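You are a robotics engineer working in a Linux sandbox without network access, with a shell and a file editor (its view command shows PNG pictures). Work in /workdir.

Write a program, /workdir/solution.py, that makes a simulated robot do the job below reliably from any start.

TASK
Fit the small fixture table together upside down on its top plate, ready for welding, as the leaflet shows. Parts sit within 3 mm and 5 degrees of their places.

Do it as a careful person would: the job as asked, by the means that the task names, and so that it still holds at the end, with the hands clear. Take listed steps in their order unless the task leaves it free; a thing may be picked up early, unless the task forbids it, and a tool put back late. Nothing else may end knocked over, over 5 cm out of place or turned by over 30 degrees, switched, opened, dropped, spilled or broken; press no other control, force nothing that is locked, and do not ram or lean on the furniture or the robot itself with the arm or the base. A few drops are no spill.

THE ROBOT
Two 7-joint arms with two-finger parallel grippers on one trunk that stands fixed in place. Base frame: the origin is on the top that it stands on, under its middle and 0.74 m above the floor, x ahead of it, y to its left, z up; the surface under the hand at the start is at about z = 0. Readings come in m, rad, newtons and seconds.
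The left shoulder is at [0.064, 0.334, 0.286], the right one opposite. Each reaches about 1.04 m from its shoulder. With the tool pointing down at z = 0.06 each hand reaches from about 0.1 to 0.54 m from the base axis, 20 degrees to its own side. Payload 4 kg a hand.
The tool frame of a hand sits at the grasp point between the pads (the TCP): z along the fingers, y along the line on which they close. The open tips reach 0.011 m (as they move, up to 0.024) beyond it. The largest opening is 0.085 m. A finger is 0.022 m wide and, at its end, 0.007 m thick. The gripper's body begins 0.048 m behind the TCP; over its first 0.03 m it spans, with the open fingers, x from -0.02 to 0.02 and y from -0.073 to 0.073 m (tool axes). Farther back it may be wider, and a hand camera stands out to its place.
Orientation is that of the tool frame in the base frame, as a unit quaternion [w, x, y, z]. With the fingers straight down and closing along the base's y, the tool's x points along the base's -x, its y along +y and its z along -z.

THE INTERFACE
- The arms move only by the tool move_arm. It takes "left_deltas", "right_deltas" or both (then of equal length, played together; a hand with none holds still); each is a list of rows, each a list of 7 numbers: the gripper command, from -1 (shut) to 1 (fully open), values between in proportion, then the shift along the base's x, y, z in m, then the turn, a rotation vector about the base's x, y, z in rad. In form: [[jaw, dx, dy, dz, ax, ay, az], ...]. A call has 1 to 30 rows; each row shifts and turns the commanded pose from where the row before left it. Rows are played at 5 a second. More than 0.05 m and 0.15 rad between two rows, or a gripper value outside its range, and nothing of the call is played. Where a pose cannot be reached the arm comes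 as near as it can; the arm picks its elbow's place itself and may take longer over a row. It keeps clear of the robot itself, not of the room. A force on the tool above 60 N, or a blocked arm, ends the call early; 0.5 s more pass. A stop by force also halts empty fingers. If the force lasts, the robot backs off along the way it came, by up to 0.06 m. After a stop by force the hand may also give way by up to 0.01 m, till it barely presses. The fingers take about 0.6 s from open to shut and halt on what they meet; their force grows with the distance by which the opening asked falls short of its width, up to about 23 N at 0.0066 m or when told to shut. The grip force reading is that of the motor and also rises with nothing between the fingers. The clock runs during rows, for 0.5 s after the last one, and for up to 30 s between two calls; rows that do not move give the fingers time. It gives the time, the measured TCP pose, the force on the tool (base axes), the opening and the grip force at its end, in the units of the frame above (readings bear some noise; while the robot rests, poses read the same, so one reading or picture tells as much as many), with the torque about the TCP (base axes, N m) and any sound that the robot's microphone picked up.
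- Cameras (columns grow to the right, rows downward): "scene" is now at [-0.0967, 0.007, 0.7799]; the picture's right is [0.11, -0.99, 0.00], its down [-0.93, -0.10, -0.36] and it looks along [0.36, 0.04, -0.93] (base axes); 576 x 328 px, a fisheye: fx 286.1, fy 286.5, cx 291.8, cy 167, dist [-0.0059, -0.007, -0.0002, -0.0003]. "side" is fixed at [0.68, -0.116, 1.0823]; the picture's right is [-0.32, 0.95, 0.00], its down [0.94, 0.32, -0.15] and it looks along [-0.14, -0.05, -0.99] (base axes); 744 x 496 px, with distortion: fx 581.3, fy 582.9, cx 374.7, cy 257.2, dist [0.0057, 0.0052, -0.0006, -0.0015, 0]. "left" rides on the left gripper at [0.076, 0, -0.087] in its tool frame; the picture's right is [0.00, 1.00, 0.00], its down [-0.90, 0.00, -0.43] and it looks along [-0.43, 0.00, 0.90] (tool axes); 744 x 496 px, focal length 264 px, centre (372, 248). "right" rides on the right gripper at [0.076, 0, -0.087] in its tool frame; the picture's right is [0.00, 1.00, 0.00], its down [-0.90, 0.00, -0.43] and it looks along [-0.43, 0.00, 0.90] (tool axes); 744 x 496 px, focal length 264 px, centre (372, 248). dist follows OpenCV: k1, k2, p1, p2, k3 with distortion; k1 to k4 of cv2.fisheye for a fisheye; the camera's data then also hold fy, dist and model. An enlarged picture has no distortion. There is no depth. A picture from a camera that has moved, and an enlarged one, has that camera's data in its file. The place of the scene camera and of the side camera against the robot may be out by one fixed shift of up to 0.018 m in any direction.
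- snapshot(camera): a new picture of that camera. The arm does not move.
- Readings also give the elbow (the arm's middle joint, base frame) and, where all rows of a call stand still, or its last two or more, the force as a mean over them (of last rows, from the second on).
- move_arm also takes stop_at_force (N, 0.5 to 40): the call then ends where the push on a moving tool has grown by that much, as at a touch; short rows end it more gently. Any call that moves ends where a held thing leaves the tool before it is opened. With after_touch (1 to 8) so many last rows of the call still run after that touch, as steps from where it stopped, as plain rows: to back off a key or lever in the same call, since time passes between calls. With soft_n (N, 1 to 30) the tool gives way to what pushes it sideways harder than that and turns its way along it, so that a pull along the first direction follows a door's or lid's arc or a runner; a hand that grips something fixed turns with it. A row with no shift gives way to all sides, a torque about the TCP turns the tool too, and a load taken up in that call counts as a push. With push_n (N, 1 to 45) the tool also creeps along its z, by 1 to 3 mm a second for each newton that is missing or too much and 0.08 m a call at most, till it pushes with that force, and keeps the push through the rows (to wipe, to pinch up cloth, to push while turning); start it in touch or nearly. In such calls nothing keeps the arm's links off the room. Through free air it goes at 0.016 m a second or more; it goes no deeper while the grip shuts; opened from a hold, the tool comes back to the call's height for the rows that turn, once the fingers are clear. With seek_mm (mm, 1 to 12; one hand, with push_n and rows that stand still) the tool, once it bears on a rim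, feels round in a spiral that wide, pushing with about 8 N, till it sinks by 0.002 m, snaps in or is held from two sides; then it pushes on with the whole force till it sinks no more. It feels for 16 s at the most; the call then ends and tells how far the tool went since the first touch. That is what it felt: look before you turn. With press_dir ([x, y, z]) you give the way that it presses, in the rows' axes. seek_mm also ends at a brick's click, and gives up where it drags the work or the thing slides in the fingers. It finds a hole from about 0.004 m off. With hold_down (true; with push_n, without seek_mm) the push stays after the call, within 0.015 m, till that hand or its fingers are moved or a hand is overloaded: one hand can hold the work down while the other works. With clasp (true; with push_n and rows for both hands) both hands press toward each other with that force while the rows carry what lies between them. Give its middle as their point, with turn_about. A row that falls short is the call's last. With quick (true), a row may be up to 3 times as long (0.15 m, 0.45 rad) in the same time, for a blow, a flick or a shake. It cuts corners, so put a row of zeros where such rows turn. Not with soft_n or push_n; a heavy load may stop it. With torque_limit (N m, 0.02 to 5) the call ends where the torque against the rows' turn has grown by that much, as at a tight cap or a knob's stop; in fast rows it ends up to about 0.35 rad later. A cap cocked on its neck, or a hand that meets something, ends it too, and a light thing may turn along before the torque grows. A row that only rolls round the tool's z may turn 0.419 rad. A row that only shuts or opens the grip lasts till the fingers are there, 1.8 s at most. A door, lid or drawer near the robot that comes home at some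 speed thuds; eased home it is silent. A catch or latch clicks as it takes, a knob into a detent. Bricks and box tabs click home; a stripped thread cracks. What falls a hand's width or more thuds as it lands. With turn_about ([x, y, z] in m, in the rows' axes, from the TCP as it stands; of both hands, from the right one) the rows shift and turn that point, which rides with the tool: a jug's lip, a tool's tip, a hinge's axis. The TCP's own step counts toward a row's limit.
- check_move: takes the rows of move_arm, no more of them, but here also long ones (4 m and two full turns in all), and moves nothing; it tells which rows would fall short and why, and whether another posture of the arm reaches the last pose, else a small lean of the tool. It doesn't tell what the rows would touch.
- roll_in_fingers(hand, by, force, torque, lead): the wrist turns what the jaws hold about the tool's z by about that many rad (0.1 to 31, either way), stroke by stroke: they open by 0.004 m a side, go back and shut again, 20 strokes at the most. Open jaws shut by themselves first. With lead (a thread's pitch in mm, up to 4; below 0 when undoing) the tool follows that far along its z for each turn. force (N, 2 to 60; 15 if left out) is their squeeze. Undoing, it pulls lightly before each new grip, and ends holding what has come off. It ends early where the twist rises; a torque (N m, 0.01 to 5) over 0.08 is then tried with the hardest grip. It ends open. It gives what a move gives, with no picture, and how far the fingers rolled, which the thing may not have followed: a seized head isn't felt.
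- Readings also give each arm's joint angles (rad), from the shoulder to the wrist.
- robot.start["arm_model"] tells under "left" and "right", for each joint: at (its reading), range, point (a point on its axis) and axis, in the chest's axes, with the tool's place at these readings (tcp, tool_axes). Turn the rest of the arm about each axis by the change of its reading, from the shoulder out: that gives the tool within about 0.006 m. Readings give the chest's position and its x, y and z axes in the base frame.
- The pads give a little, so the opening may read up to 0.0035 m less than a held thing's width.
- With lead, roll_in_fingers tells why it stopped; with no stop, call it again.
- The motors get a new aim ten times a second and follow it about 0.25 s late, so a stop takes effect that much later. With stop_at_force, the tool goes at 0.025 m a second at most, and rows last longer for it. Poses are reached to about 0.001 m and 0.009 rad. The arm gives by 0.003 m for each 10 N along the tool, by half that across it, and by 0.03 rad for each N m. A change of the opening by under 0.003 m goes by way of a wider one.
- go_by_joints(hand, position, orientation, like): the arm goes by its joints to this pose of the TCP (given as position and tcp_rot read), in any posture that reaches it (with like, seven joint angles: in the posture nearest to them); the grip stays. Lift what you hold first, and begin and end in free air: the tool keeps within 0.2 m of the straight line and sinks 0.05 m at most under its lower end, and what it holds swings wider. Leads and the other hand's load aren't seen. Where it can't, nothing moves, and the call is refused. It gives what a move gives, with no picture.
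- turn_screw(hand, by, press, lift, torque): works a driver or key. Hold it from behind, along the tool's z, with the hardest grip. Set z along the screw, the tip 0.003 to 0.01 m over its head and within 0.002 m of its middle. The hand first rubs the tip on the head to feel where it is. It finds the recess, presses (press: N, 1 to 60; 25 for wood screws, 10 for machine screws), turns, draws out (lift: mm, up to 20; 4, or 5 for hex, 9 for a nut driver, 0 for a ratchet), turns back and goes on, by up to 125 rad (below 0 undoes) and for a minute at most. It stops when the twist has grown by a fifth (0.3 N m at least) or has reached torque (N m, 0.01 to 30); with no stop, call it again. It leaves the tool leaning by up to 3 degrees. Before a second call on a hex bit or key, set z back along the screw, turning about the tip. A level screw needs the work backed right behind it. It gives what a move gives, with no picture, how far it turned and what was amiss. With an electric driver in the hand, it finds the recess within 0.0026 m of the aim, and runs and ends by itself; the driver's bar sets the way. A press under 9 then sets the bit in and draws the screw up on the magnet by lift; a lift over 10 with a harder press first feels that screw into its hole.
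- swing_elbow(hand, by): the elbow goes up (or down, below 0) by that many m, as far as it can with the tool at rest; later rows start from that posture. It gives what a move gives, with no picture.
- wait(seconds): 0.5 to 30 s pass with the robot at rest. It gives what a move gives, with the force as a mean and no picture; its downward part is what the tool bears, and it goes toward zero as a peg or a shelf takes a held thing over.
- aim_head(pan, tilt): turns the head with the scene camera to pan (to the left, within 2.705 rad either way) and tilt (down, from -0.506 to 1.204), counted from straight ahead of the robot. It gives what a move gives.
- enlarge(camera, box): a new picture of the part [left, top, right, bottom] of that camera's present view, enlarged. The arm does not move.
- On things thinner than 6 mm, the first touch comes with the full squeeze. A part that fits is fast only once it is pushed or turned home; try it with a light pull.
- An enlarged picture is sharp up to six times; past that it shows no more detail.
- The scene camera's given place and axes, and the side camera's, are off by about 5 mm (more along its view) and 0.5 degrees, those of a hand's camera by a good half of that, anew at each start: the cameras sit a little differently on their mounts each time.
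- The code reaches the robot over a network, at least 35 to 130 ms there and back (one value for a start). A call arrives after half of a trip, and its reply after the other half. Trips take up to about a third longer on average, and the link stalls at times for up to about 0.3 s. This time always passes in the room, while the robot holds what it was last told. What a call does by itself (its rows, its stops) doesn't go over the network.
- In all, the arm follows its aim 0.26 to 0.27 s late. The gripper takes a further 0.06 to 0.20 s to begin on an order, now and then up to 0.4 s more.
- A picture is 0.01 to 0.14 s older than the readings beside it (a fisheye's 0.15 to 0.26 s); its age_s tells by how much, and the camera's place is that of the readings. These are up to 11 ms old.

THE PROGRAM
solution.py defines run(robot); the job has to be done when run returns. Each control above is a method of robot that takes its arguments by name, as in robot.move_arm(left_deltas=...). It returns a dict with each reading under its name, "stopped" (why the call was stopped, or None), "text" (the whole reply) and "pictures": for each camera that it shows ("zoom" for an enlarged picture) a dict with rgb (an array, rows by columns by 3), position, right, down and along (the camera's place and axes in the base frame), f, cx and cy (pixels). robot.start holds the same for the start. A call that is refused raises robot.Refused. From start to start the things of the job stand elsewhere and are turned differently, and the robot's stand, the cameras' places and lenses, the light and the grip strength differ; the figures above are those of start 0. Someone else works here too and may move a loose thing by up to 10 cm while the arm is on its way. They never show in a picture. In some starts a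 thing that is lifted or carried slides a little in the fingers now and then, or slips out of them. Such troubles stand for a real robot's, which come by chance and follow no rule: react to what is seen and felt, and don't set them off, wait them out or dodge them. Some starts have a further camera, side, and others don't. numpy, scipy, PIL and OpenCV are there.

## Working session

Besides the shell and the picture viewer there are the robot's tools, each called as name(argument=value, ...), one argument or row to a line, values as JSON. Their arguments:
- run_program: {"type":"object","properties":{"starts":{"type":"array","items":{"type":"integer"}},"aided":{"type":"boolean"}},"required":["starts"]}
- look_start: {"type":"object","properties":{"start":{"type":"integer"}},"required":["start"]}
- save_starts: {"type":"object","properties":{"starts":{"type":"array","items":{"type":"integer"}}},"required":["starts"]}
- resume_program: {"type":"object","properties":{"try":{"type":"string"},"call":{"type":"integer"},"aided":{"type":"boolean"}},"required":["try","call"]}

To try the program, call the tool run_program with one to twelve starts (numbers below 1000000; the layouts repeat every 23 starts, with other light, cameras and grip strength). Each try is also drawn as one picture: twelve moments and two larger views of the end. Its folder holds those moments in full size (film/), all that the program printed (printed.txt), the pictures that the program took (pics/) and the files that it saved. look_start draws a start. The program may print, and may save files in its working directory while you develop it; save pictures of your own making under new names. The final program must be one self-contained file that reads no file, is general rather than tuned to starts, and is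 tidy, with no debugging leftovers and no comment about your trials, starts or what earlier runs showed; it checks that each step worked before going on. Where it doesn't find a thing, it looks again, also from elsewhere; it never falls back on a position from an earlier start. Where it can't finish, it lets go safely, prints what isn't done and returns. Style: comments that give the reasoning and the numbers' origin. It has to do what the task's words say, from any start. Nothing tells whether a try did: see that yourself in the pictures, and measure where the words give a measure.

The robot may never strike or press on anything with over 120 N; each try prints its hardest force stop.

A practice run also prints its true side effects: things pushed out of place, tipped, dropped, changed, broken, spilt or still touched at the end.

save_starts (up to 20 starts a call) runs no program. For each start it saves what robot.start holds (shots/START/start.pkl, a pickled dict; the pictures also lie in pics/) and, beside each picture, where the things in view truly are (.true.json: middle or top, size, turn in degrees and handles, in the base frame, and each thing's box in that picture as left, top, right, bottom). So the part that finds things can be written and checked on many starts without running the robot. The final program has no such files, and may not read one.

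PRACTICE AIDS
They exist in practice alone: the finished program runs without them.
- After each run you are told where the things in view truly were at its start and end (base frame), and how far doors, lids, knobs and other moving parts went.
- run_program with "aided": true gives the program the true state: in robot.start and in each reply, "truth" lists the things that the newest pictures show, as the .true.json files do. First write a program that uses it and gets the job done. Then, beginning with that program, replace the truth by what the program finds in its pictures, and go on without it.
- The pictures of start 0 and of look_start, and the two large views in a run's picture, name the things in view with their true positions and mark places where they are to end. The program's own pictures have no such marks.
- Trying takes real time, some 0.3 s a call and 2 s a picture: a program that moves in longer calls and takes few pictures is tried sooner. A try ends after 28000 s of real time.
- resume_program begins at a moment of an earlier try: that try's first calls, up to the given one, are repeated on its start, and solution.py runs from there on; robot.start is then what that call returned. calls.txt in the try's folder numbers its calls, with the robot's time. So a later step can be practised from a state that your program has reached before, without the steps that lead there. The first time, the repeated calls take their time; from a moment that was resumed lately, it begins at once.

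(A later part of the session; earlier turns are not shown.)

```bash
cd /workdir; sed -n 1,340p dev/s/50_job.py
```

```text
# ---------------------------------------------------------------- the job

ENTRY = {LONG: 0.004, SHORT: 0.036, FRAME: 0.036}       # how far above its seat a part first meets others
LOOSE = {LONG: 0.008, SHORT: 0.008, FRAME: 0.035}       # opening that only keeps it from toppling
# Where a part can rest level, in the axes of its place: a long rib with half of each tab past its slot,
# the others on top of the ribs.
REST = {LONG: (0.012, 0), SHORT: (0.01, 0.01), FRAME: (0.01, 0.01)}

# How far a pose may be off in a fit (shifts, then turns, in the thing's own axes).
ON_BENCH = (0.02, 0.02, 1e-4, 1e-4, 1e-4, 0.1)
UPRIGHT = (0.01, 0.01, 3e-4, 0.003, 0.002, 0.05)
RACKED = (0.01, 0.01, 3e-4, 0.05, 0.002, 0.05)
SEATED = (0.002, 0.002, 0.004, 0.03, 0.03, 0.01)
ANYHOW = (0.01, 0.01, 0.01, 0.3, 0.1, 0.1)
GOOD = 0.6          # share of a thing's edges that must match; shadows and faint edges take up to a third
SURE = 0.75         # a share that a wrong pose does not reach

# Views of the plate that tell its pose and the hand camera's mount apart: opposite yaws show the mount's
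# shift, two heights its tilt, and the two from over the plate's ends its roll. For each: the target
# along the plate, the share of a half turn, and the lean, distance and above of Arm.facing.
CALIBRATION = ((0, 0, 0.35, 0.42, 0), (-0.18, 0, 0.15, 0.4, 0.3), (0.18, 0, 0.15, 0.4, 0.3), (0, 1, 0.35, 0.42, 0),
               (0, 0.8, 0.2, 0.24, 0), (0, 0.4, 0.1, 0.2, 0), (0, 0, 0.2, 0.24, 0))
HIGH = 0.29         # a TCP at this height is clear of all on the bench, known or not


class GiveUp(Exception):
    """The job cannot go on."""


class Dropped(Exception):
    """The part is not between the fingers."""


def leaflet_in(views, known):
    """The leaflet, placed so that in all views together its sheet covers the most paper and the least wood.

    What an outline encloses is summed along it, from a table of each picture's running sums.
    None if there is no such sheet within 0.6 m of the first known thing.
    """
    tables = []
    for view in views:
        shown = (view.clear > 0) & ~np.any([view.cover(thing) for thing in known], axis=0)
        tables.append(cv2.integral(np.where(view.paper, 1, -0.1 - 0.9 * view.wood) * shown / view.f ** 2))

    def covered(x):
        c, s = np.cos(x[..., 2:]), np.sin(x[..., 2:])
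        a, b, z = SHEET.T
        points = np.stack(np.broadcast_arrays(x[..., :1] + c * a - s * b, x[..., 1:2] + s * a + c * b, z), -1)
        total = 0
        for view, table in zip(views, tables):
            u, v = np.moveaxis(np.clip(view.project(points) + 0.5, 0, view.clear.shape[::-1]), -1, 0)
            between, onward = (u + np.roll(u, -1, -1)) / 2, np.roll(v, -1, -1)
            sums = [map_coordinates(table, [row, between], order=1).sum(-1) for row in (v, onward)]
            total += (sums[1] - sums[0]) * np.sign((between * (onward - v)).sum(-1))
        return total

    steps = np.arange(-0.6, 0.61, 0.05)
    seeds = np.array(list(itertools.product(steps, steps, np.arange(18) * np.pi / 9))) + at_height(known[0].pose.p, 0)
    best = min((minimize(lambda x: -covered(x), x, method='Nelder-Mead', tol=1e-4,
                         options={'initial_simplex': np.vstack([x, x + np.diag([0.03, 0.03, 0.2])])})
                for x in seeds[np.argsort(-covered(seeds))[:12]]), key=lambda result: result.fun)
    return Thing(LEAFLET, level(at_height(best.x, 0), best.x[2])) if -best.fun > 0.1 else None


def plate_in(view, around, radius, others, give=ON_BENCH):
    best, found = GOOD - 0.15, None
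    for pose in view.bars(PLATE, 0.005, around, radius, 4):
        plate = Thing(PLATE, pose + -0.0025 * UP)
        match = fit(plate, [view], others, give, 0.01).overall
        if match > best:
            best, found = match, plate
    return found


def like(pose, other):
    """The pose, turned end for end if that brings it nearer to the other."""
    return pose @ ENDWISE[int(pose.R[:, 0] @ other.R[:, 0] < 0)]


class Job:
    def __init__(self, robot):
        self.robot, self.arm, self.scene = robot, None, None
        self.held = self.in_hand = None         # the part in the fingers; its pose in tool axes

    # -- going and looking

    def travel(self, goal, floor=0.0):
        arm = self.arm
        for _ in range(2):
            legs = self.scene.route(goal, self.held and Thing(self.held.shape, self.in_hand), floor)
            if legs is None:
                raise GiveUp('there is no clear way for the hand')
            arm.follow(legs)
            self.check_hold()
            if not arm.astray():
                return
            # A joint is at its stop, or something was met: rise clear and take the usual posture.
            arm.own_up()
            arm.rise_to(HIGH + 0.04)
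            arm.by_joints(arm.elbow_up(arm.within_reach(Pose(at_height(goal.p, HIGH + 0.04), goal.R))))
            self.check_hold()
        raise GiveUp('the arm does not reach where it has to')

    def look(self, target, yaws, lean, distance, above=0.3, floor=0.0):
        """A list with one view of the target, from farther off where there is no room; empty if none can be had."""
        arm = self.arm
        arm.jaw = OPEN      # open fingers leave the picture's middle free
        for farther, yaw in itertools.product(np.arange(0, 0.2, 0.03), yaws):
            pose = arm.facing(target, yaw, lean, distance + farther, above)
            if (arm.reaches(pose) and abs(arm.twist(pose)) < 2.6 and pose.p[2] > floor
                    and self.scene.room(Thing(hand_shape(0.085), pose)) > 0.02 and self.scene.route(pose, None, floor)):
                self.travel(pose, floor)
                arm.raise_elbow()
                return [arm.view()]
        return []

    def crosswise(self, pose):
        """The hand's two yaws that lay a thing's length across the picture, the less twisted one first."""
        azimuth = self.arm.azimuth(pose.p)
        twist = wrap(2 * (bearing(pose.R[:, 0]) + np.pi / 2 - azimuth)) / 2
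        return azimuth + twist, azimuth + twist - np.copysign(np.pi, twist)

    def both_sides(self, pose, floor=0.0):
        """Two views of a long thing, from 20 degrees to either side of it."""
        yaws = self.crosswise(pose)
        return self.look(pose.p, yaws, -0.2, 0.27, floor=floor) + self.look(pose.p, yaws, 0.5, 0.27, floor=floor)

    def over_plate(self):
        """Two views straight down from points diagonally apart, which together show the height of every edge."""
        pose = self.scene.plate.pose
        targets = sorted(pose([(-0.06, -0.03, 0), (0.06, 0.03, 0)]), key=lambda p: np.linalg.norm(p - self.arm.aim.p))
        return [view for target in targets for view in self.look(target, self.crosswise(pose), 0.03, 0.3, 0.42)]

    def head_view(self, pan, tilt):
        """The middle of the fisheye's picture, enlarged to be rid of its distortion."""
        self.robot.aim_head(pan=pan, tilt=tilt)
        return View(self.robot.enlarge(camera='scene', box=[132, 7, 452, 327])['pictures']['zoom'])

    # -- finding things

    def survey(self):
        """Finds the plate with the head, measures it and the hand's camera on it, then finds all else."""
        arms = [Arm(self.robot, side) for side in ('left', 'right')]
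        for arm in arms:
            arm.rise_to(arm.pose.p[2] + 0.08)       # a move by joints may sink 0.05 m
            arm.park()
        for pan, tilt in ((0, 1.1), (0.5, 1.0), (-0.5, 1.0), (0, 0.8)):
            head = self.head_view(pan, tilt)
            plate = plate_in(head, 0.45 * heading(pan), 0.45, [], (0.02, 0.02, 0.02, 0.02, 0.02, 0.1))
            if plate:
                break
        else:
            raise GiveUp('the plate was not found')
        rough = plate.pose
        arm = self.arm = min(arms, key=lambda arm: np.linalg.norm(arm.shoulder - rough.p))
        scene = self.scene = Scene(arm, plate)
        arm.by_joints(arm.elbow_up(Pose(at_height(rough.p, HIGH + 0.04), down(arm.azimuth(rough.p), 0.3))))
        wide = self.calibrate() or self.calibrate()
        if not wide:
            raise GiveUp('the plate could not be measured')
        # The head's own error is taken out by making it agree about the plate.
        head.camera = plate.pose @ like(rough, plate.pose).inverse() @ head.camera
        scene.ground = wide + [head]
        # When the head looked, the upper arms stood upright on their columns.
        robot = [Thing(part.shape, part.pose + z * UP) for part in scene.fixed for z in (0, COLUMN.high[2])]
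        leaflet = leaflet_in(scene.ground, [plate, *robot])
        if leaflet:
            scene.fixed.append(leaflet)
            if leaflet.pose.inverse()(plate.pose.p)[1] < 0:     # the easel may well stand before a wall
                arm.fence = leaflet.pose @ Pose((0, LEAFLET.high[1], 0))
        for shape in (FRAME, LONG, SHORT):
            self.find_standing(shape, wide)

    def calibrate(self):
        """Measures the plate and the hand camera's mount. Gives the high views, which show the bench all round."""
        arm, plate, views = self.arm, self.scene.plate, []
        near, far = self.crosswise(plate.pose)
        for shift, share, lean, distance, above in CALIBRATION:
            first, yaw = not views, near + share * (far - near)
            views += self.look(plate.pose((shift, 0, 0)), [yaw], lean, distance, above, HIGH * (distance > 0.3))
            if first and views:
                found = plate_in(views[0], plate.pose.p, 0.15, []) or plate
                plate.pose = level(at_height(found.pose.p, PLATE.high[2]), bearing(found.pose.R[:, 0]))
        if len(views) < 5:
            return None
        fit(plate, views, [], ON_BENCH, 0.01, calibrate=True)
        if min(fit(plate, views, [], ON_BENCH, 0.003, calibrate=True)) < GOOD + 0.1:
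            return None
        error = views[0].given.inverse() @ views[0].camera
        arm.correction = np.r_[error.p, rotvec(error.R)]
        return [view for view in views if view.camera.p[2] > 0.3]

    def measure(self, part, views, give, reach=0.006):
        """Fits a part that is roughly known; gives the share of its edges that match, where its ends
        and notches, which are few and less sure, count for a third."""
        if not views:
            return 0
        others = self.scene.things(part)
        fit(part, views, others, give, reach)
        slid, results = slide(part, views, others, 0.025), []
        for pose in [slid] + [part.pose] * int(np.linalg.norm(slid.p - part.pose.p) > 0.002):
            part.pose = pose
            _, lengthwise, cross = fit(part, views, others, give, 0.003)
            results.append((min((2 * lengthwise + cross) / 3, cross + 0.25), part.pose))
        match, part.pose = max(results, key=lambda result: result[0])
        if part.shape in MIDDLE and match > GOOD and lies_flat(part):
            self.scene.settle(part)
        return 0 if part.shape in MIDDLE and self.scene.buried(part) else match

    def measure_from(self, poses, part, views):
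        """Measures the part from each of the poses on, and leaves it where it matches best.

        A rib's edge shows two lines 4 mm apart and a fit may catch the wrong one, so that much aside is tried too.
        """
        for reach in (0.008, 0.002):
            results = []
            for part.pose in poses:
                results.append((self.measure(part, views, ANYHOW, reach), part.pose))
            match, part.pose = max(results, key=lambda result: result[0])
            poses = [part.pose @ Pose((0, y, z)) for y, z in 0.004 * np.array([(0, 0), (1, 0), (-1, 0), (0, 1), (0, -1)])]
        return match

    def measure_anew(self, part, views):
        """Whether a part is found near where it was. A knock may leave it leaning, a rib by 23 degrees in its slots."""
        poses = [part.pose @ rolled(angle, part.shape.low[2]) for angle in (0, -0.2, 0.2, -0.4, 0.4)]
        return self.measure_from(poses, part, views) > GOOD

    def add_standing(self, shape, view, around, radius, views):
        """Adds parts of that shape, as they are laid out: frames singly, ribs as a row in their rack.
        They are sought in the view, and measured in the views."""
        scene = self.scene
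        model, offsets, height = (FRAME, [0], 0.1) if shape is FRAME else (ROW[shape], SLOTS, 0.026)

        def free(thing):
            return all(thing.gap(other) > 0.003 for other in scene.things())

        for pose in view.bars(shape, height, around, radius, 12) if scene.missing(shape) else ():
            trials = [Thing(model, Pose(at_height(pose.p, STANDS[shape]), pose.R) @ Pose((0, -y, 0))) for y in offsets]
            matches = [free(trial) and self.measure(trial, views, UPRIGHT) for trial in trials]
            best = trials[np.argmax(matches)]
            if max(matches) > GOOD and free(best):
                scene.loose += [Thing(shape, best.pose @ Pose((0, y, 0))) for y in offsets]
                if shape is not FRAME:
                    scene.racks[shape] = Thing(RACK[shape], level(at_height(best.pose.p, 0), bearing(best.pose.R[:, 0])))
                if not scene.missing(shape):
                    return

    def stops(self, around):
        """Points to look down at, one after the other: the given one, then a ring round it."""
        return [at_height(around, 0)] + [at_height(around, 0) + 0.25 * heading(k * np.pi / 3) for k in range(6)]

    def find_standing(self, shape, wide):
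        """Finds all parts of that shape in the views at hand; failing that, in new ones from elsewhere."""
        scene = self.scene
        for view in scene.ground:
            self.add_standing(shape, view, scene.plate.pose.p, 0.48, wide)
        for target in self.stops(scene.plate.pose.p):
            if scene.missing(shape):
                for view in self.look(target, [self.arm.azimuth(target)], 0.3, 0.42, floor=HIGH):
                    self.add_standing(shape, view, target, 0.3, [view])
        if scene.missing(shape):
            raise GiveUp(f'a {shape.name} was not found')

    def track_plate(self, views):
        """Measures the plate anew; it is loose, and what is fitted moves with it."""
        scene, plate = self.scene, self.scene.plate
        before, others = plate.pose, scene.things(plate)
        if self.held:
            others.append(Thing(self.held.shape, self.arm.pose @ self.in_hand))
        for again in (False, True) if views else ():
            found = plate_in(views[0], before.p, 0.15, others) if again else plate
            if found:
                plate.pose = like(found.pose, before)
                if fit(plate, views, others, ON_BENCH).overall > GOOD:
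                    for index, part in scene.fitted.items():
                        part.pose = scene.place(index)
                    return True
        plate.pose = before
        return False

    def at_place(self, part, index):
        """Whether the part is at that place: the job allows 3 mm and 5 degrees, and less is asked here.
        It cannot lie deeper than its seat, so such a reading counts less."""
        place = self.scene.place(index)
        off = place.inverse() @ like(part.pose, place)
        shift = np.linalg.norm([*off.p[:2], max(off.p[2], -off.p[2] / 3)])
        return part.shape is PLACES[index][0] and shift < 0.0025 and np.linalg.norm(rotvec(off.R)) < np.radians(4.5)

    def note(self, part):
        """Enters a part that has been measured: as fitted if it is at an open place, else as loose."""
        scene = self.scene
        scene.forget(part)
        for index in range(len(PLACES)):
            if index not in scene.fitted and self.at_place(part, index):
                scene.fitted[index], part.pose = part, scene.place(index)
                return
        scene.loose.append(part)

    def doubted(self, part, views):
        """Whether the views show enough of where the part is believed to be, and disagree with that."""
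        others, trial = self.scene.things(part), Thing(part.shape, part.pose)
        views = [view for view in views if len(view.outline(part, others)[0]) >= 40]
        if not views:
            return False
        for index, other in self.scene.fitted.items():
            if other is part:
                return fit(trial, views, others, SEATED, 0.003).overall < GOOD or not self.at_place(trial, index)
        match = fit(trial, views, others, ANYHOW, 0.003).overall
        return match < GOOD - 0.1 or np.linalg.norm(trial.pose.p - part.pose.p) > 0.015

    def check_parts(self, views):
        """Looks more closely at each part that the views cast doubt on, and forgets one that has gone."""
        scene = self.scene
        for part in scene.parts():
            if self.doubted(part, views):
                close = self.both_sides(part.pose, 0.15)
                if part not in scene.loose and close and not self.doubted(part, close):
                    continue
                if self.measure_anew(part, close):
                    self.note(part)
                else:
                    scene.forget(part)

    def rough_poses(self, shape, view, around):
        layer = view.unexplained(shape, self.scene.things())
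        return [pose for height in ((0.025, 0.09) if shape is FRAME else (0.025,))
                for pose in view.bars(shape, height, around, 0.3, 3, layer)
                if all(thing.shape.distance(thing.pose.inverse()([pose.p])) > 0 for thing in self.scene.fixed)]

    def lie_of(self, shape, pose, views):
        """The best match, and the part, for one that lies roughly along that pose in whatever roll."""
        layers = [view.unexplained(shape, self.scene.things()) for view in views]
        line = centre_line(views, layers, pose, shape, 0.01)
        poses = [line @ rolled(k * np.pi / 9) @ Pose(-MIDDLE[shape] * UP) for k in range(-6, 7)]
        if shape is not FRAME:      # of an upright rib, little but the top edge may stand out
            layers = [layer * view.ridges(np.linalg.norm(view.camera.p - pose.p)) for view, layer in zip(views, layers)]
            line = centre_line(views, layers, pose, shape, 0.0015)
        poses += [line @ rolled(angle) @ Pose(-shape.high[2] * UP) for angle in (0, -0.2, 0.2, -0.4, 0.4, -0.7, 0.7)]
        part = Thing(shape, pose)
        return self.measure_from(poses, part, views), part
```

```bash
cd /workdir; sed -n 341,650p dev/s/50_job.py
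```

```text
    def add_fallen(self, shape, view, around):
        """Adds a part of that shape in whatever way it lies: roughly from the view, then from both its sides.

        A middling match may have only one edge right, so it is looked at once more, and the others are tried too.
        """
        best, found = GOOD, None
        for pose in self.rough_poses(shape, view, around):
            for _ in range(2 if best < SURE else 0):
                match, part = self.lie_of(shape, pose, [view] + self.both_sides(pose, 0.15))
                if match > best:
                    best, found = match, part
                if not GOOD - 0.1 < match < SURE:
                    break
                pose = level(part.pose((0, 0, MIDDLE[shape])), bearing(part.pose.R[:, 0]))
        if found:
            self.note(found)
        return found

    def find_lost(self, around):
        """Searches for the parts that are missing, outward from a point. What fell may have moved others."""
        scene = self.scene
        for target in self.stops(around):
            yaws = self.crosswise(Pose(target, scene.plate.pose.R))
            views = self.look(target, yaws, 0.2, 0.38, floor=0.2)
            self.track_plate(views)
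            for check in (True, False):
                for view, shape in itertools.product(views, (FRAME, SHORT, LONG)):
                    while scene.missing(shape) and self.add_fallen(shape, view, target):
                        pass
                if check:
                    self.check_parts(views)
            if len(scene.parts()) == len(PLACES):
                return
        raise GiveUp('a part is lost')

    def inspect(self, plan):
        """Measures the part from close by; tells whether it is still about where the plan has it."""
        part, before = plan.part, plan.part.pose
        if self.scene.stands(part):     # seen edge on, between the fingers
            yaw = bearing(plan.grip.pose.R[:, 0])
            views = self.look(part.pose((0, 0, part.shape.high[2])), (yaw, yaw + np.pi), 0.2, 0.27, 0)
            if self.measure(part, views, UPRIGHT if part.shape is FRAME else RACKED) > GOOD:
                return np.linalg.norm(part.pose.p - before.p) < 0.01
            part.pose = before
        if self.measure_anew(part, self.both_sides(before)):
            return np.linalg.norm(part.pose.p - before.p) < 0.01
        self.scene.forget(part)
        self.find_lost(before.p)
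        return False

    # -- handling

    def check_hold(self):
        if self.held and self.arm.opening < self.held.shape.high[1]:        # half the part's thickness
            raise Dropped

    def pick(self, part, grip):
        """Grips the part and eases it off its support; tells whether the fingers got there."""
        arm, start, take = self.arm, grip.start, grip.pose @ grip.tool
        back = arm.within_reach(start @ Pose(-RUN_UP * UP))
        arm.jaw = jaw_for(grip.width)
        self.travel(back)
        if grip.kind == 'top' or part.shape is FRAME:
            blocked = arm.feel(start, 8)
        else:
            # The tips go down to what the rib lies on, then back by as much as they reach out in shutting.
            touched = arm.feel(start @ Pose(0.006 * UP), 4)
            depth = (start.inverse() @ arm.pose).p[2]
            blocked = depth < -0.002
            start = take = start @ Pose((depth - 0.0013 * touched) * UP)
            arm.move([take])
        if blocked:
            arm.move([back], step=0.015)
            return False
        if np.linalg.norm(take.p - start.p) > 0.001:    # the hand rises with the edge that it lifts
            for share in np.linspace(0.25, 1, 4):
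                arm.jaw = jaw_for(grip.width + share * (LOOSE[part.shape] - grip.width))
                arm.move([start + share * (take.p - start.p + 0.004 * UP)])
        arm.grip(SHUT)
        # The pads centre and square the part; only the errors in their plane stay in the grip.
        slip = (grip.pose @ grip.tool).inverse() @ arm.pose
        self.in_hand = (grip.tool @ Pose(slip.p * (1, 0, 1), turn(rotvec(slip.R) * (0, 1, 0)))).inverse()
        self.scene.forget(part)
        self.held = part
        self.check_hold()
        way = grip.pose.R[:, 2] if grip.pose.R[2, 2] > 0.97 else UP     # out of a slot in the part's own plane
        arm.move([arm.within_reach(arm.aim + 0.022 * way)], step=0.008)
        self.check_hold()
        return True

    def drag(self, rib, grip, goal):
        """Draws a flat rib to the goal under the fingertips. Pressed with 14 N, over four times its
        weight, they hold it better than the bench does; the fingers give by 3 mm before it follows."""
        arm = self.arm
        arm.jaw = jaw_for(grip.width)
        self.travel(arm.within_reach(grip.start + RUN_UP * UP))
        if arm.feel(grip.start + -0.01 * UP, 4):
            end = (goal @ grip.tool).p + 0.003 * unit(goal.p - rib.pose.p)
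            for point in (arm.pose.p, end, end):
                arm.rub(point, 14)
                arm.own_up()
            rib.pose = goal
        arm.rise_to(arm.aim.p[2] + RUN_UP)

    def let_go(self, width):
        """Opens, and draws the fingers off along their length."""
        arm, self.held = self.arm, None
        arm.grip(jaw_for(width))
        arm.move([arm.within_reach(arm.aim @ Pose(-RUN_UP * UP))], step=0.02)

    def set_down(self, spot, width):
        """Lowers the held part onto the bench or a rack till it bears there."""
        part, tool = self.held, spot @ self.in_hand.inverse()
        self.travel(tool + SLACK * UP)
        self.arm.feel(tool + -0.004 * UP)
        self.check_hold()
        self.let_go(width)
        part.pose = spot
        self.scene.loose.append(part)

    def put_back(self):
        """Lifts the held part clear and stands it where it can wait; failing that, lowers it where it is."""
        arm, part = self.arm, self.held
        arm.rise_to(arm.aim.p[2] + max(ENTRY.values()) + SLACK)
        self.check_hold()
        part.pose = arm.aim @ self.in_hand
        grip = Grip('top', 0, part.pose, self.in_hand.inverse(), arm.aim, WIDE[part.shape])
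        plan = self.scene.plan(part, [grip], self.scene.homes(part))
        if plan:
            self.set_down(plan.goal, grip.width)
        else:
            self.lower()

    def lower(self):
        self.arm.feel(Pose(at_height(self.arm.aim.p, 0.02), self.arm.aim.R))
        self.let_go(self.arm.opening + 0.012)

    def seat(self, place, sure):
        """Lowers the held part into its place on the plate; tells whether it went in.

        sure: whether the part is level and at a known height in the fingers.
        """
        arm, scene, shape = self.arm, self.scene, self.held.shape
        clear = max(ENTRY.values()) + SLACK + 0.01
        for offsets in ((0,), (0, -0.0025, 0.0025), (0, -0.005, 0.005, -0.0075, 0.0075)):
            for rise in (clear, clear + 0.06):
                self.travel(scene.plate.pose @ place @ self.in_hand.inverse() + rise * UP)
                if self.track_plate([arm.view()]):
                    break
            tool = scene.plate.pose @ place @ self.in_hand.inverse()
            if not scene.hand_fits(LOOSE[shape], tool + ENTRY[shape] * UP):     # the plate has been moved
                return False
            if not sure:
                self.grip_anew(place)
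                self.track_plate([arm.view()])
                tool = scene.plate.pose @ place @ self.in_hand.inverse()
            self.travel(tool + (ENTRY[shape] + SLACK + 0.003) * UP)
            arm.feel(tool + (ENTRY[shape] + 0.003) * UP)
            if any(self.work_in(tool + offset * heading(yaw_of(tool.R))) for offset in offsets):
                return True
            sure = False
        return False

    def work_in(self, tool):
        """Down to the first touch, then round and round under a light push till the part sinks.

        Slots and notches leave half a millimetre to either side, less than the hand can be sure of.
        After each round the middle moves to where the hand really was, which yields to whatever guides
        the part. Sideways the hand is the softer, so it goes farther that way; at 6 N of push the
        friction is well under the 10 N that would drag the plate.
        """
        arm, axes, middle = self.arm, turn(yaw_of(tool.R) * UP), tool.p

        def home():
            self.check_hold()
            return arm.pose.p[2] < tool.p[2] + 0.0012       # a tab on the plate is 4 mm higher

        def sink():
            arm.feel(Pose(at_height(arm.aim.p, tool.p[2] - 0.003), tool.R))
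            return home()

        self.check_hold()
        arm.own_up()
        arm.move([Pose(at_height(p, arm.aim.p[2] + 0.0015), tool.R) for p in (arm.aim.p, middle)], step=0.002)
        if sink():
            return True
        sizes = [1, 1.6]
        while sizes:
            size, top, reached = sizes.pop(0), arm.pose.p[2], []
            for step in ((0, 0.0017, 0), (-0.0012, 0, 0), (0, -0.0017, 0), (0.0012, 0, 0)):
                before = arm.pose.p[2]
                arm.rub(middle + size * axes @ step, 6)
                if home() or (arm.pose.p[2] < before - 0.0015 and sink()):
                    return True
                reached.append(arm.pose.p)
            middle = np.mean(reached, axis=0)
            if arm.pose.p[2] < top - 0.002:     # it has got past one edge and stands on the next
                sizes = [1, 1.6]
        return self.caught(middle, axes[:, 0])

    def caught(self, middle, along):
        """Whether the held part is in its slots though the hand is too high, as after a slide in the fingers.

        Lifted by 1 mm, a part that stands on top moves lengthwise freely; one in its slots gives
        some 6 N for each mm past their play, either way.
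        """
        arm, forces = self.arm, []
        arm.own_up()
        centre = Pose(at_height(middle, arm.aim.p[2] + 0.001), arm.aim.R)
        for shift in (-0.0016, 0.0016):
            arm.move([centre + shift * along] * 3)
            forces.append(arm.force @ along)
        arm.move([centre])
        arm.rub(middle, 10)
        self.check_hold()
        return forces[0] - forces[1] > 4

    def grip_anew(self, place):
        """Stands the part beside its place, where it rests level at a known height, and grips it afresh."""
        arm, shape = self.arm, self.held.shape
        inward = -np.sign((place.R.T @ place.p)[1])
        rest = self.scene.plate.pose @ place @ Pose((REST[shape][0], REST[shape][1] * inward, ENTRY[shape]))
        tool = self.in_hand.inverse()
        tool = rest @ Pose((*tool.p[:2], GRIP[shape][2]), tool.R)
        self.travel(tool + (SLACK + 0.012) * UP)
        arm.feel(tool + -0.004 * UP)
        self.check_hold()
        arm.grip(jaw_for(LOOSE[shape]))
        arm.move([tool], step=0.005)
        arm.grip(SHUT)
        self.in_hand = Pose(at_height(tool.p, arm.pose.p[2]), tool.R).inverse() @ rest
        arm.rise_to(tool.p[2] + SLACK)
        self.check_hold()

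    def advance(self, plan, index):
        """Makes one move toward filling that place, and checks what came of it."""
        scene, part = self.scene, plan.part
        to_plate = self.at_place(Thing(part.shape, plan.goal), index)
        plan = self.inspect(plan) and scene.plan(part, scene.grips(part, plan.grip.kind), [plan.goal])
        if not plan:
            return
        stands, misses = scene.stands(part), scene.misses
        scene.misses = misses + [(plan.grip.kind, part.pose)] * (not stands)
        if plan.grip.kind == 'face':
            self.drag(part, plan.grip, plan.goal)
        elif self.pick(part, plan.grip):
            scene.misses = misses
            if not to_plate:
                self.set_down(plan.goal, plan.grip.width)
            elif self.seat(scene.plate.pose.inverse() @ plan.goal, stands):
                self.let_go(WIDE[part.shape] - 0.005)
                scene.fitted[index], part.pose = part, scene.place(index)
                views = self.over_plate()
                self.track_plate(views)
                self.check_parts(views)
            else:
                self.put_back()

    def plan_for(self, index):
        """The next move. While none is found, fallen parts are sought afresh and less room is asked for."""
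        scene = self.scene
        for scene.spare in SPARE:
            plan = scene.next_plan(index)
            if plan:
                return plan
            scene.misses = []
            for part in [part for part in scene.loose if not scene.stands(part)]:
                scene.forget(part)
                self.find_lost(part.pose.p)
        raise GiveUp(f'no {PLACES[index][0].name} can be gripped')

    def assemble(self):
        scene, arm = self.scene, self.arm
        for _ in range(60):     # ten parts, and room for mishaps
            if len(scene.parts()) < len(PLACES):
                self.find_lost(arm.pose.p)
            if len(scene.fitted) == len(PLACES):
                return
            index = min(set(range(len(PLACES))) - set(scene.fitted))
            try:
                self.advance(self.plan_for(index), index)
            except Dropped:
                self.held = None
                arm.own_up()
                arm.rise_to(arm.aim.p[2] + 0.06)
        raise GiveUp('too many tries have failed')

    def withdraw(self):
        """Sets down what is still held, and takes the hand clear."""
        if self.held:
            self.lower()
        self.arm.rise_to(HIGH)


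def run(robot):
    job = Job(robot)
    try:
        job.survey()
        job.assemble()
        print('All ten parts are seen at their places.')
    except (GiveUp, robot.Refused) as reason:
        fitted = job.scene.fitted if job.scene else {}
        left = [shape.name for index, (shape, _) in enumerate(PLACES) if index not in fitted]
        print(f'Not done: {reason}. Not fitted: {", ".join(left)}.')
    if job.arm:
        job.withdraw()
```

```bash
cd /workdir; cat dev/s/20_vision.py; cat dev/s/90_dev.py dev/hook_drop.py
```

```text
# ---------------------------------------------------------------- seeing

Match = namedtuple('Match', 'overall lengthwise cross')


def ramp(value, low, high):
    return np.clip((value - low) / (high - low), 0, 1)


class View:
    """One picture without distortion: its camera, and how much each pixel looks like a part."""

    def __init__(self, picture, correction=np.zeros(6), opening=None):
        axes = np.column_stack([picture['right'], picture['down'], picture['along']])
        self.given = Pose(picture['position'], Rotation.from_matrix(axes).as_matrix())
        self.camera = self.given.nudged(correction)
        self.f = picture['f']
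        self.centre = np.array([picture['cx'], picture['cy']]) - 0.5    # pixels counted at their middles
        # The cameras' colour casts differ, so each picture is balanced to make the bench's wood
        # (its commonest warm colour) come out as 160 : 133 : 94. Steel is then grey or bluish.
        rgb = picture['rgb'].astype(np.float32) + 6
        r, g, b = rgb.reshape(-1, 3).T
        wood = (r > 1.3 * b) & (r * b < 1.02 * g * g) & (g > 60)
        if wood.mean() > 0.03:
            rgb *= np.float32((160, 133, 94) / np.median(rgb.reshape(-1, 3)[wood], axis=0))
        r, g, b = np.log(cv2.GaussianBlur(rgb, (0, 0), 0.6)).transpose(2, 0, 1)
        self.rgb = rgb
        self.mask = {'steel': ramp(r - b, 0.42, 0.16), 'red': ramp(r - g - 0.6 * (g - b), 0.15, 0.38)}
        self.wood = np.uint8((np.abs(r - b - 0.56) < 0.16) & (np.abs(r - g - 0.2) < 0.09) & (g > np.log(50)))
        self.paper = (np.abs(r - b - 0.13) < 0.17) & (b > np.log(120))      # bright, and a little warm
        self.clear = np.ones(r.shape, np.uint8)
        if opening is not None:
            self.blank_fingers(opening)

    def blank_fingers(self, opening):
        """The gripper's outline in its own camera, as tangents from the optical axis."""
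        inner = opening / 2 / 0.125
        finger = [(inner - 0.015, 0.06), (inner + 0.13, 0.06), (inner + 0.24, 0.28), (inner + 0.47, 0.28),
                  (inner + 1.3, 0.85), (inner + 1.3, 1.1), (-0.1, 1.1), (-0.1, 0.68), (inner - 0.015, 0.68)]
        for side in (-1, 1):
            cv2.fillPoly(self.clear, [np.int32(self.centre + self.f * np.array(finger) * (side, 1))], 0)

    def project(self, points, camera=None):
        x = (camera or self.camera).inverse()(points)
        return self.centre + self.f * x[..., :2] / np.maximum(x[..., 2:], 1e-3)

    def read(self, layer, pixels, outside=0.0):
        return map_coordinates(layer, [pixels[..., 1], pixels[..., 0]], output=np.float32, order=1, cval=outside)

    def shows(self, points):
        return self.read(self.clear, self.project(points)) > 0.99

    def outline(self, thing, others, creases=False):
        """The thing's edge points in sight (own axes); for each the outward normal in the picture,
        whether it is on the rim of the thing's image, and whether its edge runs lengthwise."""
        shape, eye = thing.shape, thing.pose.inverse()(self.camera.p)
        point, first, second = shape.edges.transpose(1, 0, 2)
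        sight, along = eye - point, np.cross(first, second)
        facing = np.array([(sight * first).sum(1) > 0, (sight * second).sum(1) > 0])
        rim = facing[0] != facing[1]
        out = unit(np.cross(along, sight))
        out *= np.sign((out * (first + second)).sum(1, keepdims=True))
        world = thing.pose(point + 3e-4 * (first + second))
        # Edges on the bench are left out: their shadows would shift them.
        use = (rim | (creases & facing.all(0))) & (world[:, 2] > 0.002) & self.shows(world)
        for other in [thing, *others]:
            use[use] = other.meets(world[use], self.camera.p) == 1
        if shape is FRAME:
            # The tubes' long corners are rounded to 3 mm; the outline runs inside the sharp corner.
            rounded = np.abs(np.where(point[:, 2] > 0.027, along[:, 0], along[:, 2]))
            point = point + 0.003 * rounded[:, None] * (out - first - second)
        point, along, out = point[use], along[use], out[use]
        pixel = self.project(thing.pose(point))
        normal = unit(self.project(thing.pose(point + 1e-4 * along)) - pixel)[:, ::-1] * (-1, 1)
        normal *= np.sign(((self.project(thing.pose(point + 1e-4 * out)) - pixel) * normal).sum(1, keepdims=True))
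        return point, normal, rim[use], np.abs(along[:, 0]) > 0.7

    def seek(self, thing, point, normal, rim, reach):
        """Seeks each edge point within reach (m) across its edge; gives the pixels, and which were found."""
        pixel, mask = self.project(thing.pose(point)), self.mask[thing.shape.colour]
        span = max(1.5, reach * self.f / np.linalg.norm(self.camera.p - thing.pose.p))
        steps = np.arange(-round(2 * span) - 6, round(2 * span) + 7) / 2
        probes = (pixel[:, None, None] + steps[:, None, None] * normal[:, None, None]
                  + np.array([-1, 0, 1])[:, None] * (normal[:, ::-1] * (-1, 1))[:, None, None])

        def slope(layer, blur):
            return gaussian_filter1d(self.read(layer, probes, np.nan).mean(2), blur, 1, order=1, mode='nearest')

        strength = np.nan_to_num(np.sqrt(sum(slope(self.rgb[..., c], 1.3) ** 2 for c in range(3))))
        # Of the peaks, prefer a near one, and on a rim one where the part's colour ends.
        leaving = np.nan_to_num(-slope(mask, 2.5)) * 7 * rim[:, None]
        peak = (strength >= np.roll(strength, 1, 1)) & (strength > np.roll(strength, -1, 1)) & (np.abs(steps) <= span)
        merit = peak * np.sqrt(strength) * np.maximum(0, 0.3 + leaving) * np.exp(-0.5 * (steps / span) ** 2)
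        best, rows = np.clip(merit.argmax(1), 1, len(steps) - 2), np.arange(len(point))
        before, top, after = (strength[rows, best + k] for k in (-1, 0, 1))
        shift = steps[best] + 0.25 * (before - after) / np.minimum(before - 2 * top + after, -1e-6)
        pixel = pixel + shift[:, None] * normal
        # Just inside the edge there must be the part's colour, unless that face is too dark to show any.
        inside, outside = (self.read(self.rgb[..., 1], pixel + side * normal) for side in (-1.2, 1.2))
        fits = (self.read(mask, pixel - 1.2 * normal) > 0.4) | (inside < np.minimum(80, 0.7 * outside))
        return pixel, (merit.max(1, initial=0) > 0) & (top > 3) & fits

    def cover(self, thing):
        """The pixels that the thing covers, and two more all round."""
        layer = np.zeros(self.clear.shape, np.uint8)
        for box in thing.pose(thing.shape.corners).reshape(-1, 8, 3):
            if self.camera.inverse()(box)[:, 2].min() > 0.02:
                cv2.fillConvexPoly(layer, cv2.convexHull(np.int32(np.round(self.project(box)))), 1)
        return cv2.dilate(layer, np.ones((5, 5))) > 0

    def unexplained(self, shape, known):
        """How much each pixel looks like a part of that shape that is not among the known things."""
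        layer = self.mask[shape.colour].copy()
        r, g, b = np.log(cv2.GaussianBlur(self.rgb, (0, 0), 0.6)).transpose(2, 0, 1)
        if shape is SHORT:
            layer *= ramp(b - r, 0.12, 0.28)        # blued steel; the plate and the long ribs are grey
        for thing in known:
            cover = self.cover(thing)
            if thing.shape is PLATE and shape is LONG and cover.any():
                # Lit alike, a long rib is about twice as bright as the plate round it.
                ground = cv2.medianBlur(np.uint8(40 * np.where(cover, g, np.median(g[cover]))), 81) / 40
                layer[cover] *= ramp(g - ground, 0.12, 0.35)[cover]
            elif thing.shape in (shape, LEAFLET, COLUMN) or (thing.shape is SHORT and shape is LONG):
                layer[cover] = np.minimum(layer[cover], 0.3)
        return np.where(self.clear, layer, 0.3)

    def ridges(self, distance):
        """How much each pixel looks like the top edge of a rib at that distance: a bright line of steel."""
        size = 2 * round(0.005 * self.f / distance) + 1
        lines = cv2.morphologyEx(np.log(self.rgb[..., 2]), cv2.MORPH_TOPHAT, np.ones((size, size)))
        return ramp(lines, 0.05, 0.5)

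    def bars(self, shape, height, around, radius, count, layer=None):
        """Rough poses of the shape's main bar, lying level at that height near a point.

        The picture is laid flat at that height and turned in steps; a bar has the part's colour
        along its core, and not on its flanks nor past its ends. A rib's flanks are taken halfway
        to its neighbours in the rack, 45 mm away.
        """
        core, flank = {PLATE: (0.095, 0.118), FRAME: (0.011, 0.034)}.get(shape, (0.001, 0.0225))
        cell = 0.004 if shape is PLATE else 0.002
        half = round((radius + shape.high[0] + 0.03) / cell)
        axis = np.arange(-half, half + 1) * cell
        grid = np.stack([*np.meshgrid(around[0] + axis, around[1] + axis), np.full((len(axis),) * 2, height)], -1)
        layer = np.where(self.clear, self.mask[shape.colour], 0.4) if layer is None else layer
        flat = self.read(layer, self.project(grid), 0.4)
        length, width, aside = (round(v / cell) for v in (shape.high[0] - 0.004, core, flank))
        beyond, too_far, hits = round((shape.high[0] + 0.022) / cell), np.hypot(axis, axis[:, None]) > radius, []
        for yaw in np.radians(np.arange(0, 180, 1.5)):
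            turned = cv2.warpAffine(flat, cv2.getRotationMatrix2D((half, half), np.degrees(yaw), 1), flat.shape)
            body, strip, end = (cv2.blur(turned, (2 * a + 1, 2 * b + 1))
                                for a, b in ((length, width), (length, 1), (3, max(1, width))))
            score = (body - 0.35 * (np.roll(strip, aside, 0) + np.roll(strip, -aside, 0))
                     - 0.15 * (np.roll(end, beyond, 1) + np.roll(end, -beyond, 1)))
            score[too_far] = 0
            for row, col in np.argwhere((score > 0.35) & (score == cv2.dilate(score, np.ones((9, 25))))):
                hits.append((score[row, col], yaw, axis[col], axis[row]))
        poses = []
        for _, yaw, x, y in sorted(hits, reverse=True)[:100 * count]:
            pose = level(at_height(around, height), yaw) @ Pose((x, y, 0))
            if len(poses) < count and not any(in_line(pose, other, 0.02) for other in poses):
                poses.append(pose)
        return poses


def slide(thing, views, others, reach):
    """The thing's pose, shifted lengthwise to where its ends and notches best part its colour from the rest.

    On the plate all is steel, so a step in brightness counts too (in full from 30 grey levels).
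    """
    shifts = np.arange(-reach, reach, 0.0005)
    score = -np.abs(shifts)
    for view in views:
        point, normal, _, lengthwise = view.outline(thing, others)
        pixel = view.project(thing.pose(point[~lengthwise] + shifts[:, None, None] * (1, 0, 0)))
        out, mask, green = normal[~lengthwise], view.mask[thing.shape.colour], view.rgb[..., 1]
        score += (view.read(mask, pixel - 2 * out, 0.5) - view.read(mask, pixel + 2 * out, 0.5)).sum(1)
        score += ramp(np.abs(view.read(green, pixel - out) - view.read(green, pixel + out)), 0, 30).sum(1)
    return thing.pose @ Pose((shifts[score.argmax()], 0, 0))


def fit(thing, views, others, give, reach=0.004, calibrate=False):
    """Moves the thing till its edges lie on those in the views.

    give: how far its pose may be off (shifts and turns in its own axes). With calibrate, the
    common error of the views' camera mount is solved for as well and put into the views.
    Returns the shares of its edges that lie within a pixel of those seen.
    """
    start, x = thing.pose, np.zeros(12 if calibrate else 6)
    spread = np.r_[give, [0.005] * 3, [0.01] * 3][:len(x)]      # the mount: as stated for the robot
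    for span in (reach, reach / 2, reach / 4, 0, 0):
        seen, lengthwise, hit = [], [], []
        for view in views:
            point, normal, rim, runs = view.outline(thing, others, span == 0 and 'rib' in thing.shape.name)
            pixel, found = view.seek(thing, point, normal, rim, span)
            seen.append((view, point[found], pixel[found], normal[found]))
            lengthwise += list(runs)
            hit += list(found)

        def misses(x):
            pose = start.nudged(x[:6])
            return np.concatenate([((view.project(pose(point), view.given.nudged(x[6:]) if calibrate else None)
                                     - pixel) * normal).sum(1) for view, point, pixel, normal in seen])

        # Robust weights, scaled to the span: a miss of a third of it counts half.
        scale = max(0.4, span * views[0].f / np.linalg.norm(views[0].camera.p - start.p) / 3)
        for _ in range(4):
            miss = misses(x)
            slopes = np.column_stack([(misses(x + 1e-6 * e) - miss) / 1e-6 for e in np.eye(len(x))])
            weighted = slopes.T / (scale ** 2 + miss ** 2) / 4      # neighbouring points err together
            x -= np.linalg.solve(weighted @ slopes + np.diag(spread ** -2.0), weighted @ miss + x / spread ** 2)
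        thing.pose = start.nudged(x[:6])
        if calibrate:
            for view in views:
                view.camera = view.given.nudged(x[6:])
    lengthwise, hit = np.array(lengthwise, bool), np.array(hit, bool)
    hit[hit.copy()] = np.abs(misses(x)) < 1
    groups = (hit, 20), (hit[lengthwise], 20), (hit[~lengthwise], 6)        # fewer points than that prove little
    return Match(*(some.sum() / max(least, len(some)) for some, least in groups))


def centre_line(views, layers, pose, shape, blur):
    """The straight line near a rough level pose along which all views have the most of their layers."""
    stations, size = np.linspace(-0.85, 0.85, 13), 2 if shape is FRAME else 1
    across, heights = size * np.linspace(-0.03, 0.03, 21), size * np.linspace(0, 0.075, 26)
    grid = level(at_height(pose.p, 0), bearing(pose.R[:, 0]))(
        np.stack(np.meshgrid(stations * shape.high[0], across, heights, indexing='ij'), -1))
    volume = sum(view.read(cv2.GaussianBlur(layer, (0, 0), blur * view.f / np.linalg.norm(view.camera.p - pose.p)),
                           view.project(grid), 0.3) for view, layer in zip(views, layers))
    a, h, b, k = np.indices(volume.shape[1:] * 2).reshape(4, -1)        # both ends' cells
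    total = sum(cut[np.int32(a + t * (b - a) + 0.5), np.int32(h + t * (k - h) + 0.5)]
                for t, cut in zip(np.linspace(0, 1, len(stations)), volume))
    best = total.argmax()
    first, last = grid[0, a[best], h[best]], grid[-1, b[best], k[best]]
    along = unit(last - first)
    side = unit(np.cross(UP, along))
    return Pose((first + last) / 2, np.column_stack([along, side, np.cross(along, side)]))


# ================= development recorder (never part of the final file) =================
import pickle, sys, traceback, functools, time as _time
np.set_printoptions(precision=1, suppress=True, linewidth=200)
_out = open('trace.txt', 'w')
_S = dict(t=0, depth=0, truth=[], n=0, pics=[], hist=[], stack=[], job=None, r=None, last={}, notes=[])
_SH = {'long rib': LONG, 'short rib': SHORT, 'red leg frame': FRAME}
_HOOK = globals().get('_HOOK')
def _log(*a): print('%6.1f c%.0f #%d' % (_S['t'], _time.process_time(), _S['n']), ' ' * _S['depth'], *a, file=_out, flush=True)
def _vs(th):
    c = [t for t in _S['truth'] if _SH.get(t['name'], PLATE if 'plate' in t['name'] else LEAFLET if 'leaf' in t['name'] else None) is th.shape]
    if not c: return ''
    t = min(c, key=lambda t: np.linalg.norm(t['centre'] - th.pose.p)); y = np.radians(t['yaw'])
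    d = turn(-y * UP) @ (th.pose.p - t['centre']) * 1e3
    return 'vs truth %s yaw %.1f tilt %.1f/%s' % (d, np.degrees(wrap(2 * (bearing(th.pose.R[:, 0]) - y)) / 2), np.degrees(np.arccos(min(1, th.pose.R[2, 2]))), t['tilt'])
def _f(v):
    if isinstance(v, Thing): return '%s@%s' % (v.shape.name, _f(v.pose))
    if isinstance(v, Shape): return v.name
    if isinstance(v, Plan): return 'PLAN %s %s goal %s' % (_f(v.part), _f(v.grip), _f(v.goal))
    if isinstance(v, Grip): return '[%s cost %.2f tool-tilt %.0f roll %.0f]' % (v.kind, v.cost, np.degrees(np.arccos(-v.start.R[2, 2])), np.degrees(np.arcsin(v.pose.R[2, 1])))
    if isinstance(v, Pose): return '(%.4f %.4f %.4f y%.1f t%.0f)' % (*v.p, np.degrees(bearing(v.R[:, 0])), np.degrees(np.arccos(np.clip(v.R[2, 2], -1, 1))))
    if isinstance(v, (float, np.floating)): return '%.2f' % v
    if isinstance(v, np.ndarray) and v.shape == (3,): return '[%.3f %.3f %.3f]' % tuple(v)
    if isinstance(v, tuple) and len(v) < 5: return ' '.join(map(_f, v))
    if isinstance(v, (bool, np.bool_, int, np.integer)) or v is None: return str(v)
    if isinstance(v, list): return 'x%d' % len(v)
    return '.'
class _Robot:
    def __init__(s, robot): s._r = robot; s.start = robot.start; s.Refused = robot.Refused; _S['truth'] = robot.start.get('truth') or []
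    def __getattr__(s, name):
        def call(**kw):
            job = _S['job']
            if _HOOK and name == 'move_arm': kw = _HOOK(job, kw) or kw
            try: r = getattr(s._r, name)(**kw)
            except s.Refused as e: _log('REFUSED', name, e); raise
            _S['n'] += 1; _S['t'] = r.get('time', _S['t']); _S['truth'] = r.get('truth') or _S['truth']
            read = {k: v for k, v in r.items() if k not in ('pictures', 'arm_model')}
            if 'left_position' in r: _S['r'] = read
            _S['hist'].append((name, list(_S['stack']), read))
            for t in r.get('truth') or []:
                if 'plate' in t['name'] or 'leaf' in t['name']:
                    o = _S['last'].get(t['name'], t); _S['last'][t['name']] = t
                    if np.linalg.norm(np.subtract(o['centre'], t['centre'])) > 0.0015: _log('MOVED', t['name'], o['centre'], t['centre'], o['yaw'], t['yaw'])
            if name in ('snapshot', 'enlarge'):
                p = dict(r['pictures'][kw['camera'] if name == 'snapshot' else 'zoom'])
                p['jpg'] = cv2.imencode('.jpg', p.pop('rgb')[..., ::-1], [cv2.IMWRITE_JPEG_QUALITY, 96, cv2.IMWRITE_JPEG_SAMPLING_FACTOR, cv2.IMWRITE_JPEG_SAMPLING_FACTOR_444])[1]
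                st = dict(corr=job.arm.correction, things=[(t.shape.name, t.pose.p, t.pose.R) for t in job.scene.things()],
                          racks={k.name: (t.pose.p, t.pose.R) for k, t in job.scene.racks.items()},
                          fitted={k: (t.pose.p, t.pose.R) for k, t in job.scene.fitted.items()},
                          held=job.held and (job.held.shape.name, job.in_hand.p, job.in_hand.R)) if job and job.scene else {}
                _S['pics'].append(dict(tag='/'.join(_S['stack'][-3:]), n=_S['n'], cam=kw['camera'], pic=p, read=_S['r'], truth=r.get('truth'), **st))
                _log('picture', len(_S['pics']) - 1)
            elif name == 'swing_elbow': _log('  elbow', kw['by'], r[kw['hand'] + '_elbow'], np.array(r[kw['hand'] + '_position']) * 1e3 - job.arm.aim.p * 1e3, r.get('stopped') or '')
            elif name == 'go_by_joints': _log('  by joints', np.array(kw['like']), r.get('stopped') or '')
            elif name == 'move_arm' and job and job.arm:
                a = job.arm; h = a.side; p = np.array(r[h + '_position']); opts = {k: v for k, v in kw.items() if 'deltas' not in k and k != 'press_dir'}
                ex = [l for l in r['text'].split('\n') if 'short' in l or 'sound' in l or 'heard' in l or 'left the' in l]
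                if opts or r['stopped'] or ex or 'caught' in _S['stack'] or np.linalg.norm(p - a.aim.p) > 0.006 and len(kw.get(h + '_deltas', ())) < 30:
                    _log('  move', list(opts), 'pos-aim', turn(-yaw_of(a.aim.R) * UP) @ (p - a.aim.p) * 1e3, 'z %.1f' % (p[2] * 1e3), 'F', turn(-yaw_of(a.aim.R) * UP) @ r[h + '_contact_force'], 'o %.1f' % (r[h + '_opening'] * 1e3), (r['stopped'] or '')[:40], [l[:90] for l in ex] or '')
            return r
        return call
def _trace(cls, name):
    fn = getattr(cls, name)
    @functools.wraps(fn)
    def w(self, *a, **k):
        if cls is Job: _S['job'] = self
        job = _S['job']; quiet = name in ('measure', 'measure_anew', 'track_plate', 'doubted', 'rough_poses', 'lie_of', 'next_plan', 'plan_for', 'route', 'add_standing', 'look', 'travel', 'note'); c0 = _time.process_time()
        if not quiet: _log('>', name, *map(_f, a))
        _S['depth'] += 1; _S['stack'].append(name)
        try: r = fn(self, *a, **k)
        except Exception as e: _log('!', name, repr(e), [(t['centre'], t['yaw'], t['tilt']) for t in _S['truth'] if job.held and _SH.get(t['name']) is job.held.shape] if name in ('advance',) else ''); raise
        finally: _S['depth'] -= 1; _S['stack'].pop()
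        cpu = _time.process_time() - c0
        if name == 'measure':
            if 'measure_anew' in _S['stack']: pass
            elif r > (0.5 if 'lie_of' not in _S['stack'] else 2) or 'inspect' in _S['stack'][-1:] or 'check_parts' in _S['stack'][-1:]: _log('<', name, _f(float(r)), _f(a[0]), _vs(a[0]), _f(_S.get('match')))
        elif name == 'measure_anew': _log('<', name, _f(r), _f(a[0]), _vs(a[0]))
        elif name == 'doubted':
            if r: _log('<', name, r, _f(a[0]), _f(_S.get('match')), _f(_S.get('fitted')), _vs(a[0]))
        elif name == 'track_plate': _log('<', name, _f(r), _f(_S.get('match')), _f(self.scene.plate), _vs(self.scene.plate))
        elif name == 'route':
            if r is None or cpu > 1.5 or len(r) > 3: _log('<', name, r and 'legs %d height %.3f' % (len(r), r[1][0].p[2]), 'cpu %.1f' % cpu)
        elif name == 'next_plan': _log('<', name, _f(r), 'cpu %.1f' % cpu)
        elif name == 'look':
            if not r: _log('<', name, 'NO VIEW', *map(_f, a))
        elif name == 'lie_of': _log('<', name, _f(r), _vs(r[1]), 'cpu %.1f' % cpu)
        elif name == 'note': _log('<', name, _f(a[0]), 'loose' if a[0] in self.scene.loose else 'fitted')
        elif name == 'survey': _log('<', name, [t.shape.name[:2] for t in self.scene.loose], [_f(t) + _vs(t) for t in self.scene.fixed if t.shape is LEAFLET], self.arm.correction * 1e3)
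        elif name in ('work_in', 'caught', 'grip_anew', 'pick'): _log('<', name, _f(r), self.held and _vs(Thing(self.held.shape, self.arm.pose @ self.in_hand)))
        elif r is not None and name not in ('head_view', 'both_sides', 'over_plate', 'plan_for'): _log('<', name, _f(r), 'cpu %.1f' % cpu if cpu > 1.5 else '')
        return r
    setattr(cls, name, w)
for _n in [n for n, f in vars(Job).items() if callable(f) and n[0] != '_' and n not in ('check_hold', 'crosswise', 'stops', 'at_place', 'measure_from')]: _trace(Job, _n)
for _n in ('next_plan', 'route'): _trace(Scene, _n)
_fit = fit
def fit(*a, **k):
    r = _fit(*a, **k); _S['match'] = tuple(map(float, r)); _S['fitted'] = a[0].pose; return r
_run = run
def run(robot):
    try: _run(_Robot(robot))
    except Exception: _log(traceback.format_exc()); print('CRASH', traceback.format_exc()[-300:])
    finally:
        _log('END'); pickle.dump(_S['pics'], open('log.pkl', 'wb')); pickle.dump(_S['hist'], open('hist.pkl', 'wb'))
_D = dict(rng=None, left=4, seen=None)
_P = {'long rib': 0.33, 'short rib': 0.33, 'leg frame': 0.6}
def _HOOK(job, kw):
    """Practice only: opens the fingers for a moment somewhere along a carry."""
    if not job or not job.held or 'travel' not in _S['stack'] or len(kw) > 1: return
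    if _D['rng'] is None: _D['rng'] = np.random.default_rng(int(abs(job.robot.start['left_position'][0] + job.robot.start['left_elbow'][1]) * 1e4))
    if _D['seen'] is job.in_hand or 'grip_anew' in _S['stack']: return
    _D['seen'] = job.in_hand; key = list(kw)[0]; rows = [list(r) for r in kw[key]]; rng = _D['rng']
    frame = job.held.shape is FRAME
    if len(rows) < 5 or _D['left'] <= (0 if frame and len(job.scene.fitted) >= 8 else 1) or rng.random() > _P[job.held.shape.name]: return
    _D['left'] -= 1; r = int(rng.integers(1, min(17, len(rows) - 1)))
    for row in rows[r:r + 3]: row[0] = float(jaw_for(0.05 if frame else 0.022))
    _log('HOOK', job.held.shape.name[:5], '%d/%d' % (r, len(rows)))
    if len(rows) < 30: rows = (rows[:r + 3] + [[-1.0] + [0.0] * 6] * 3)[:30]
    return {key: rows}
```

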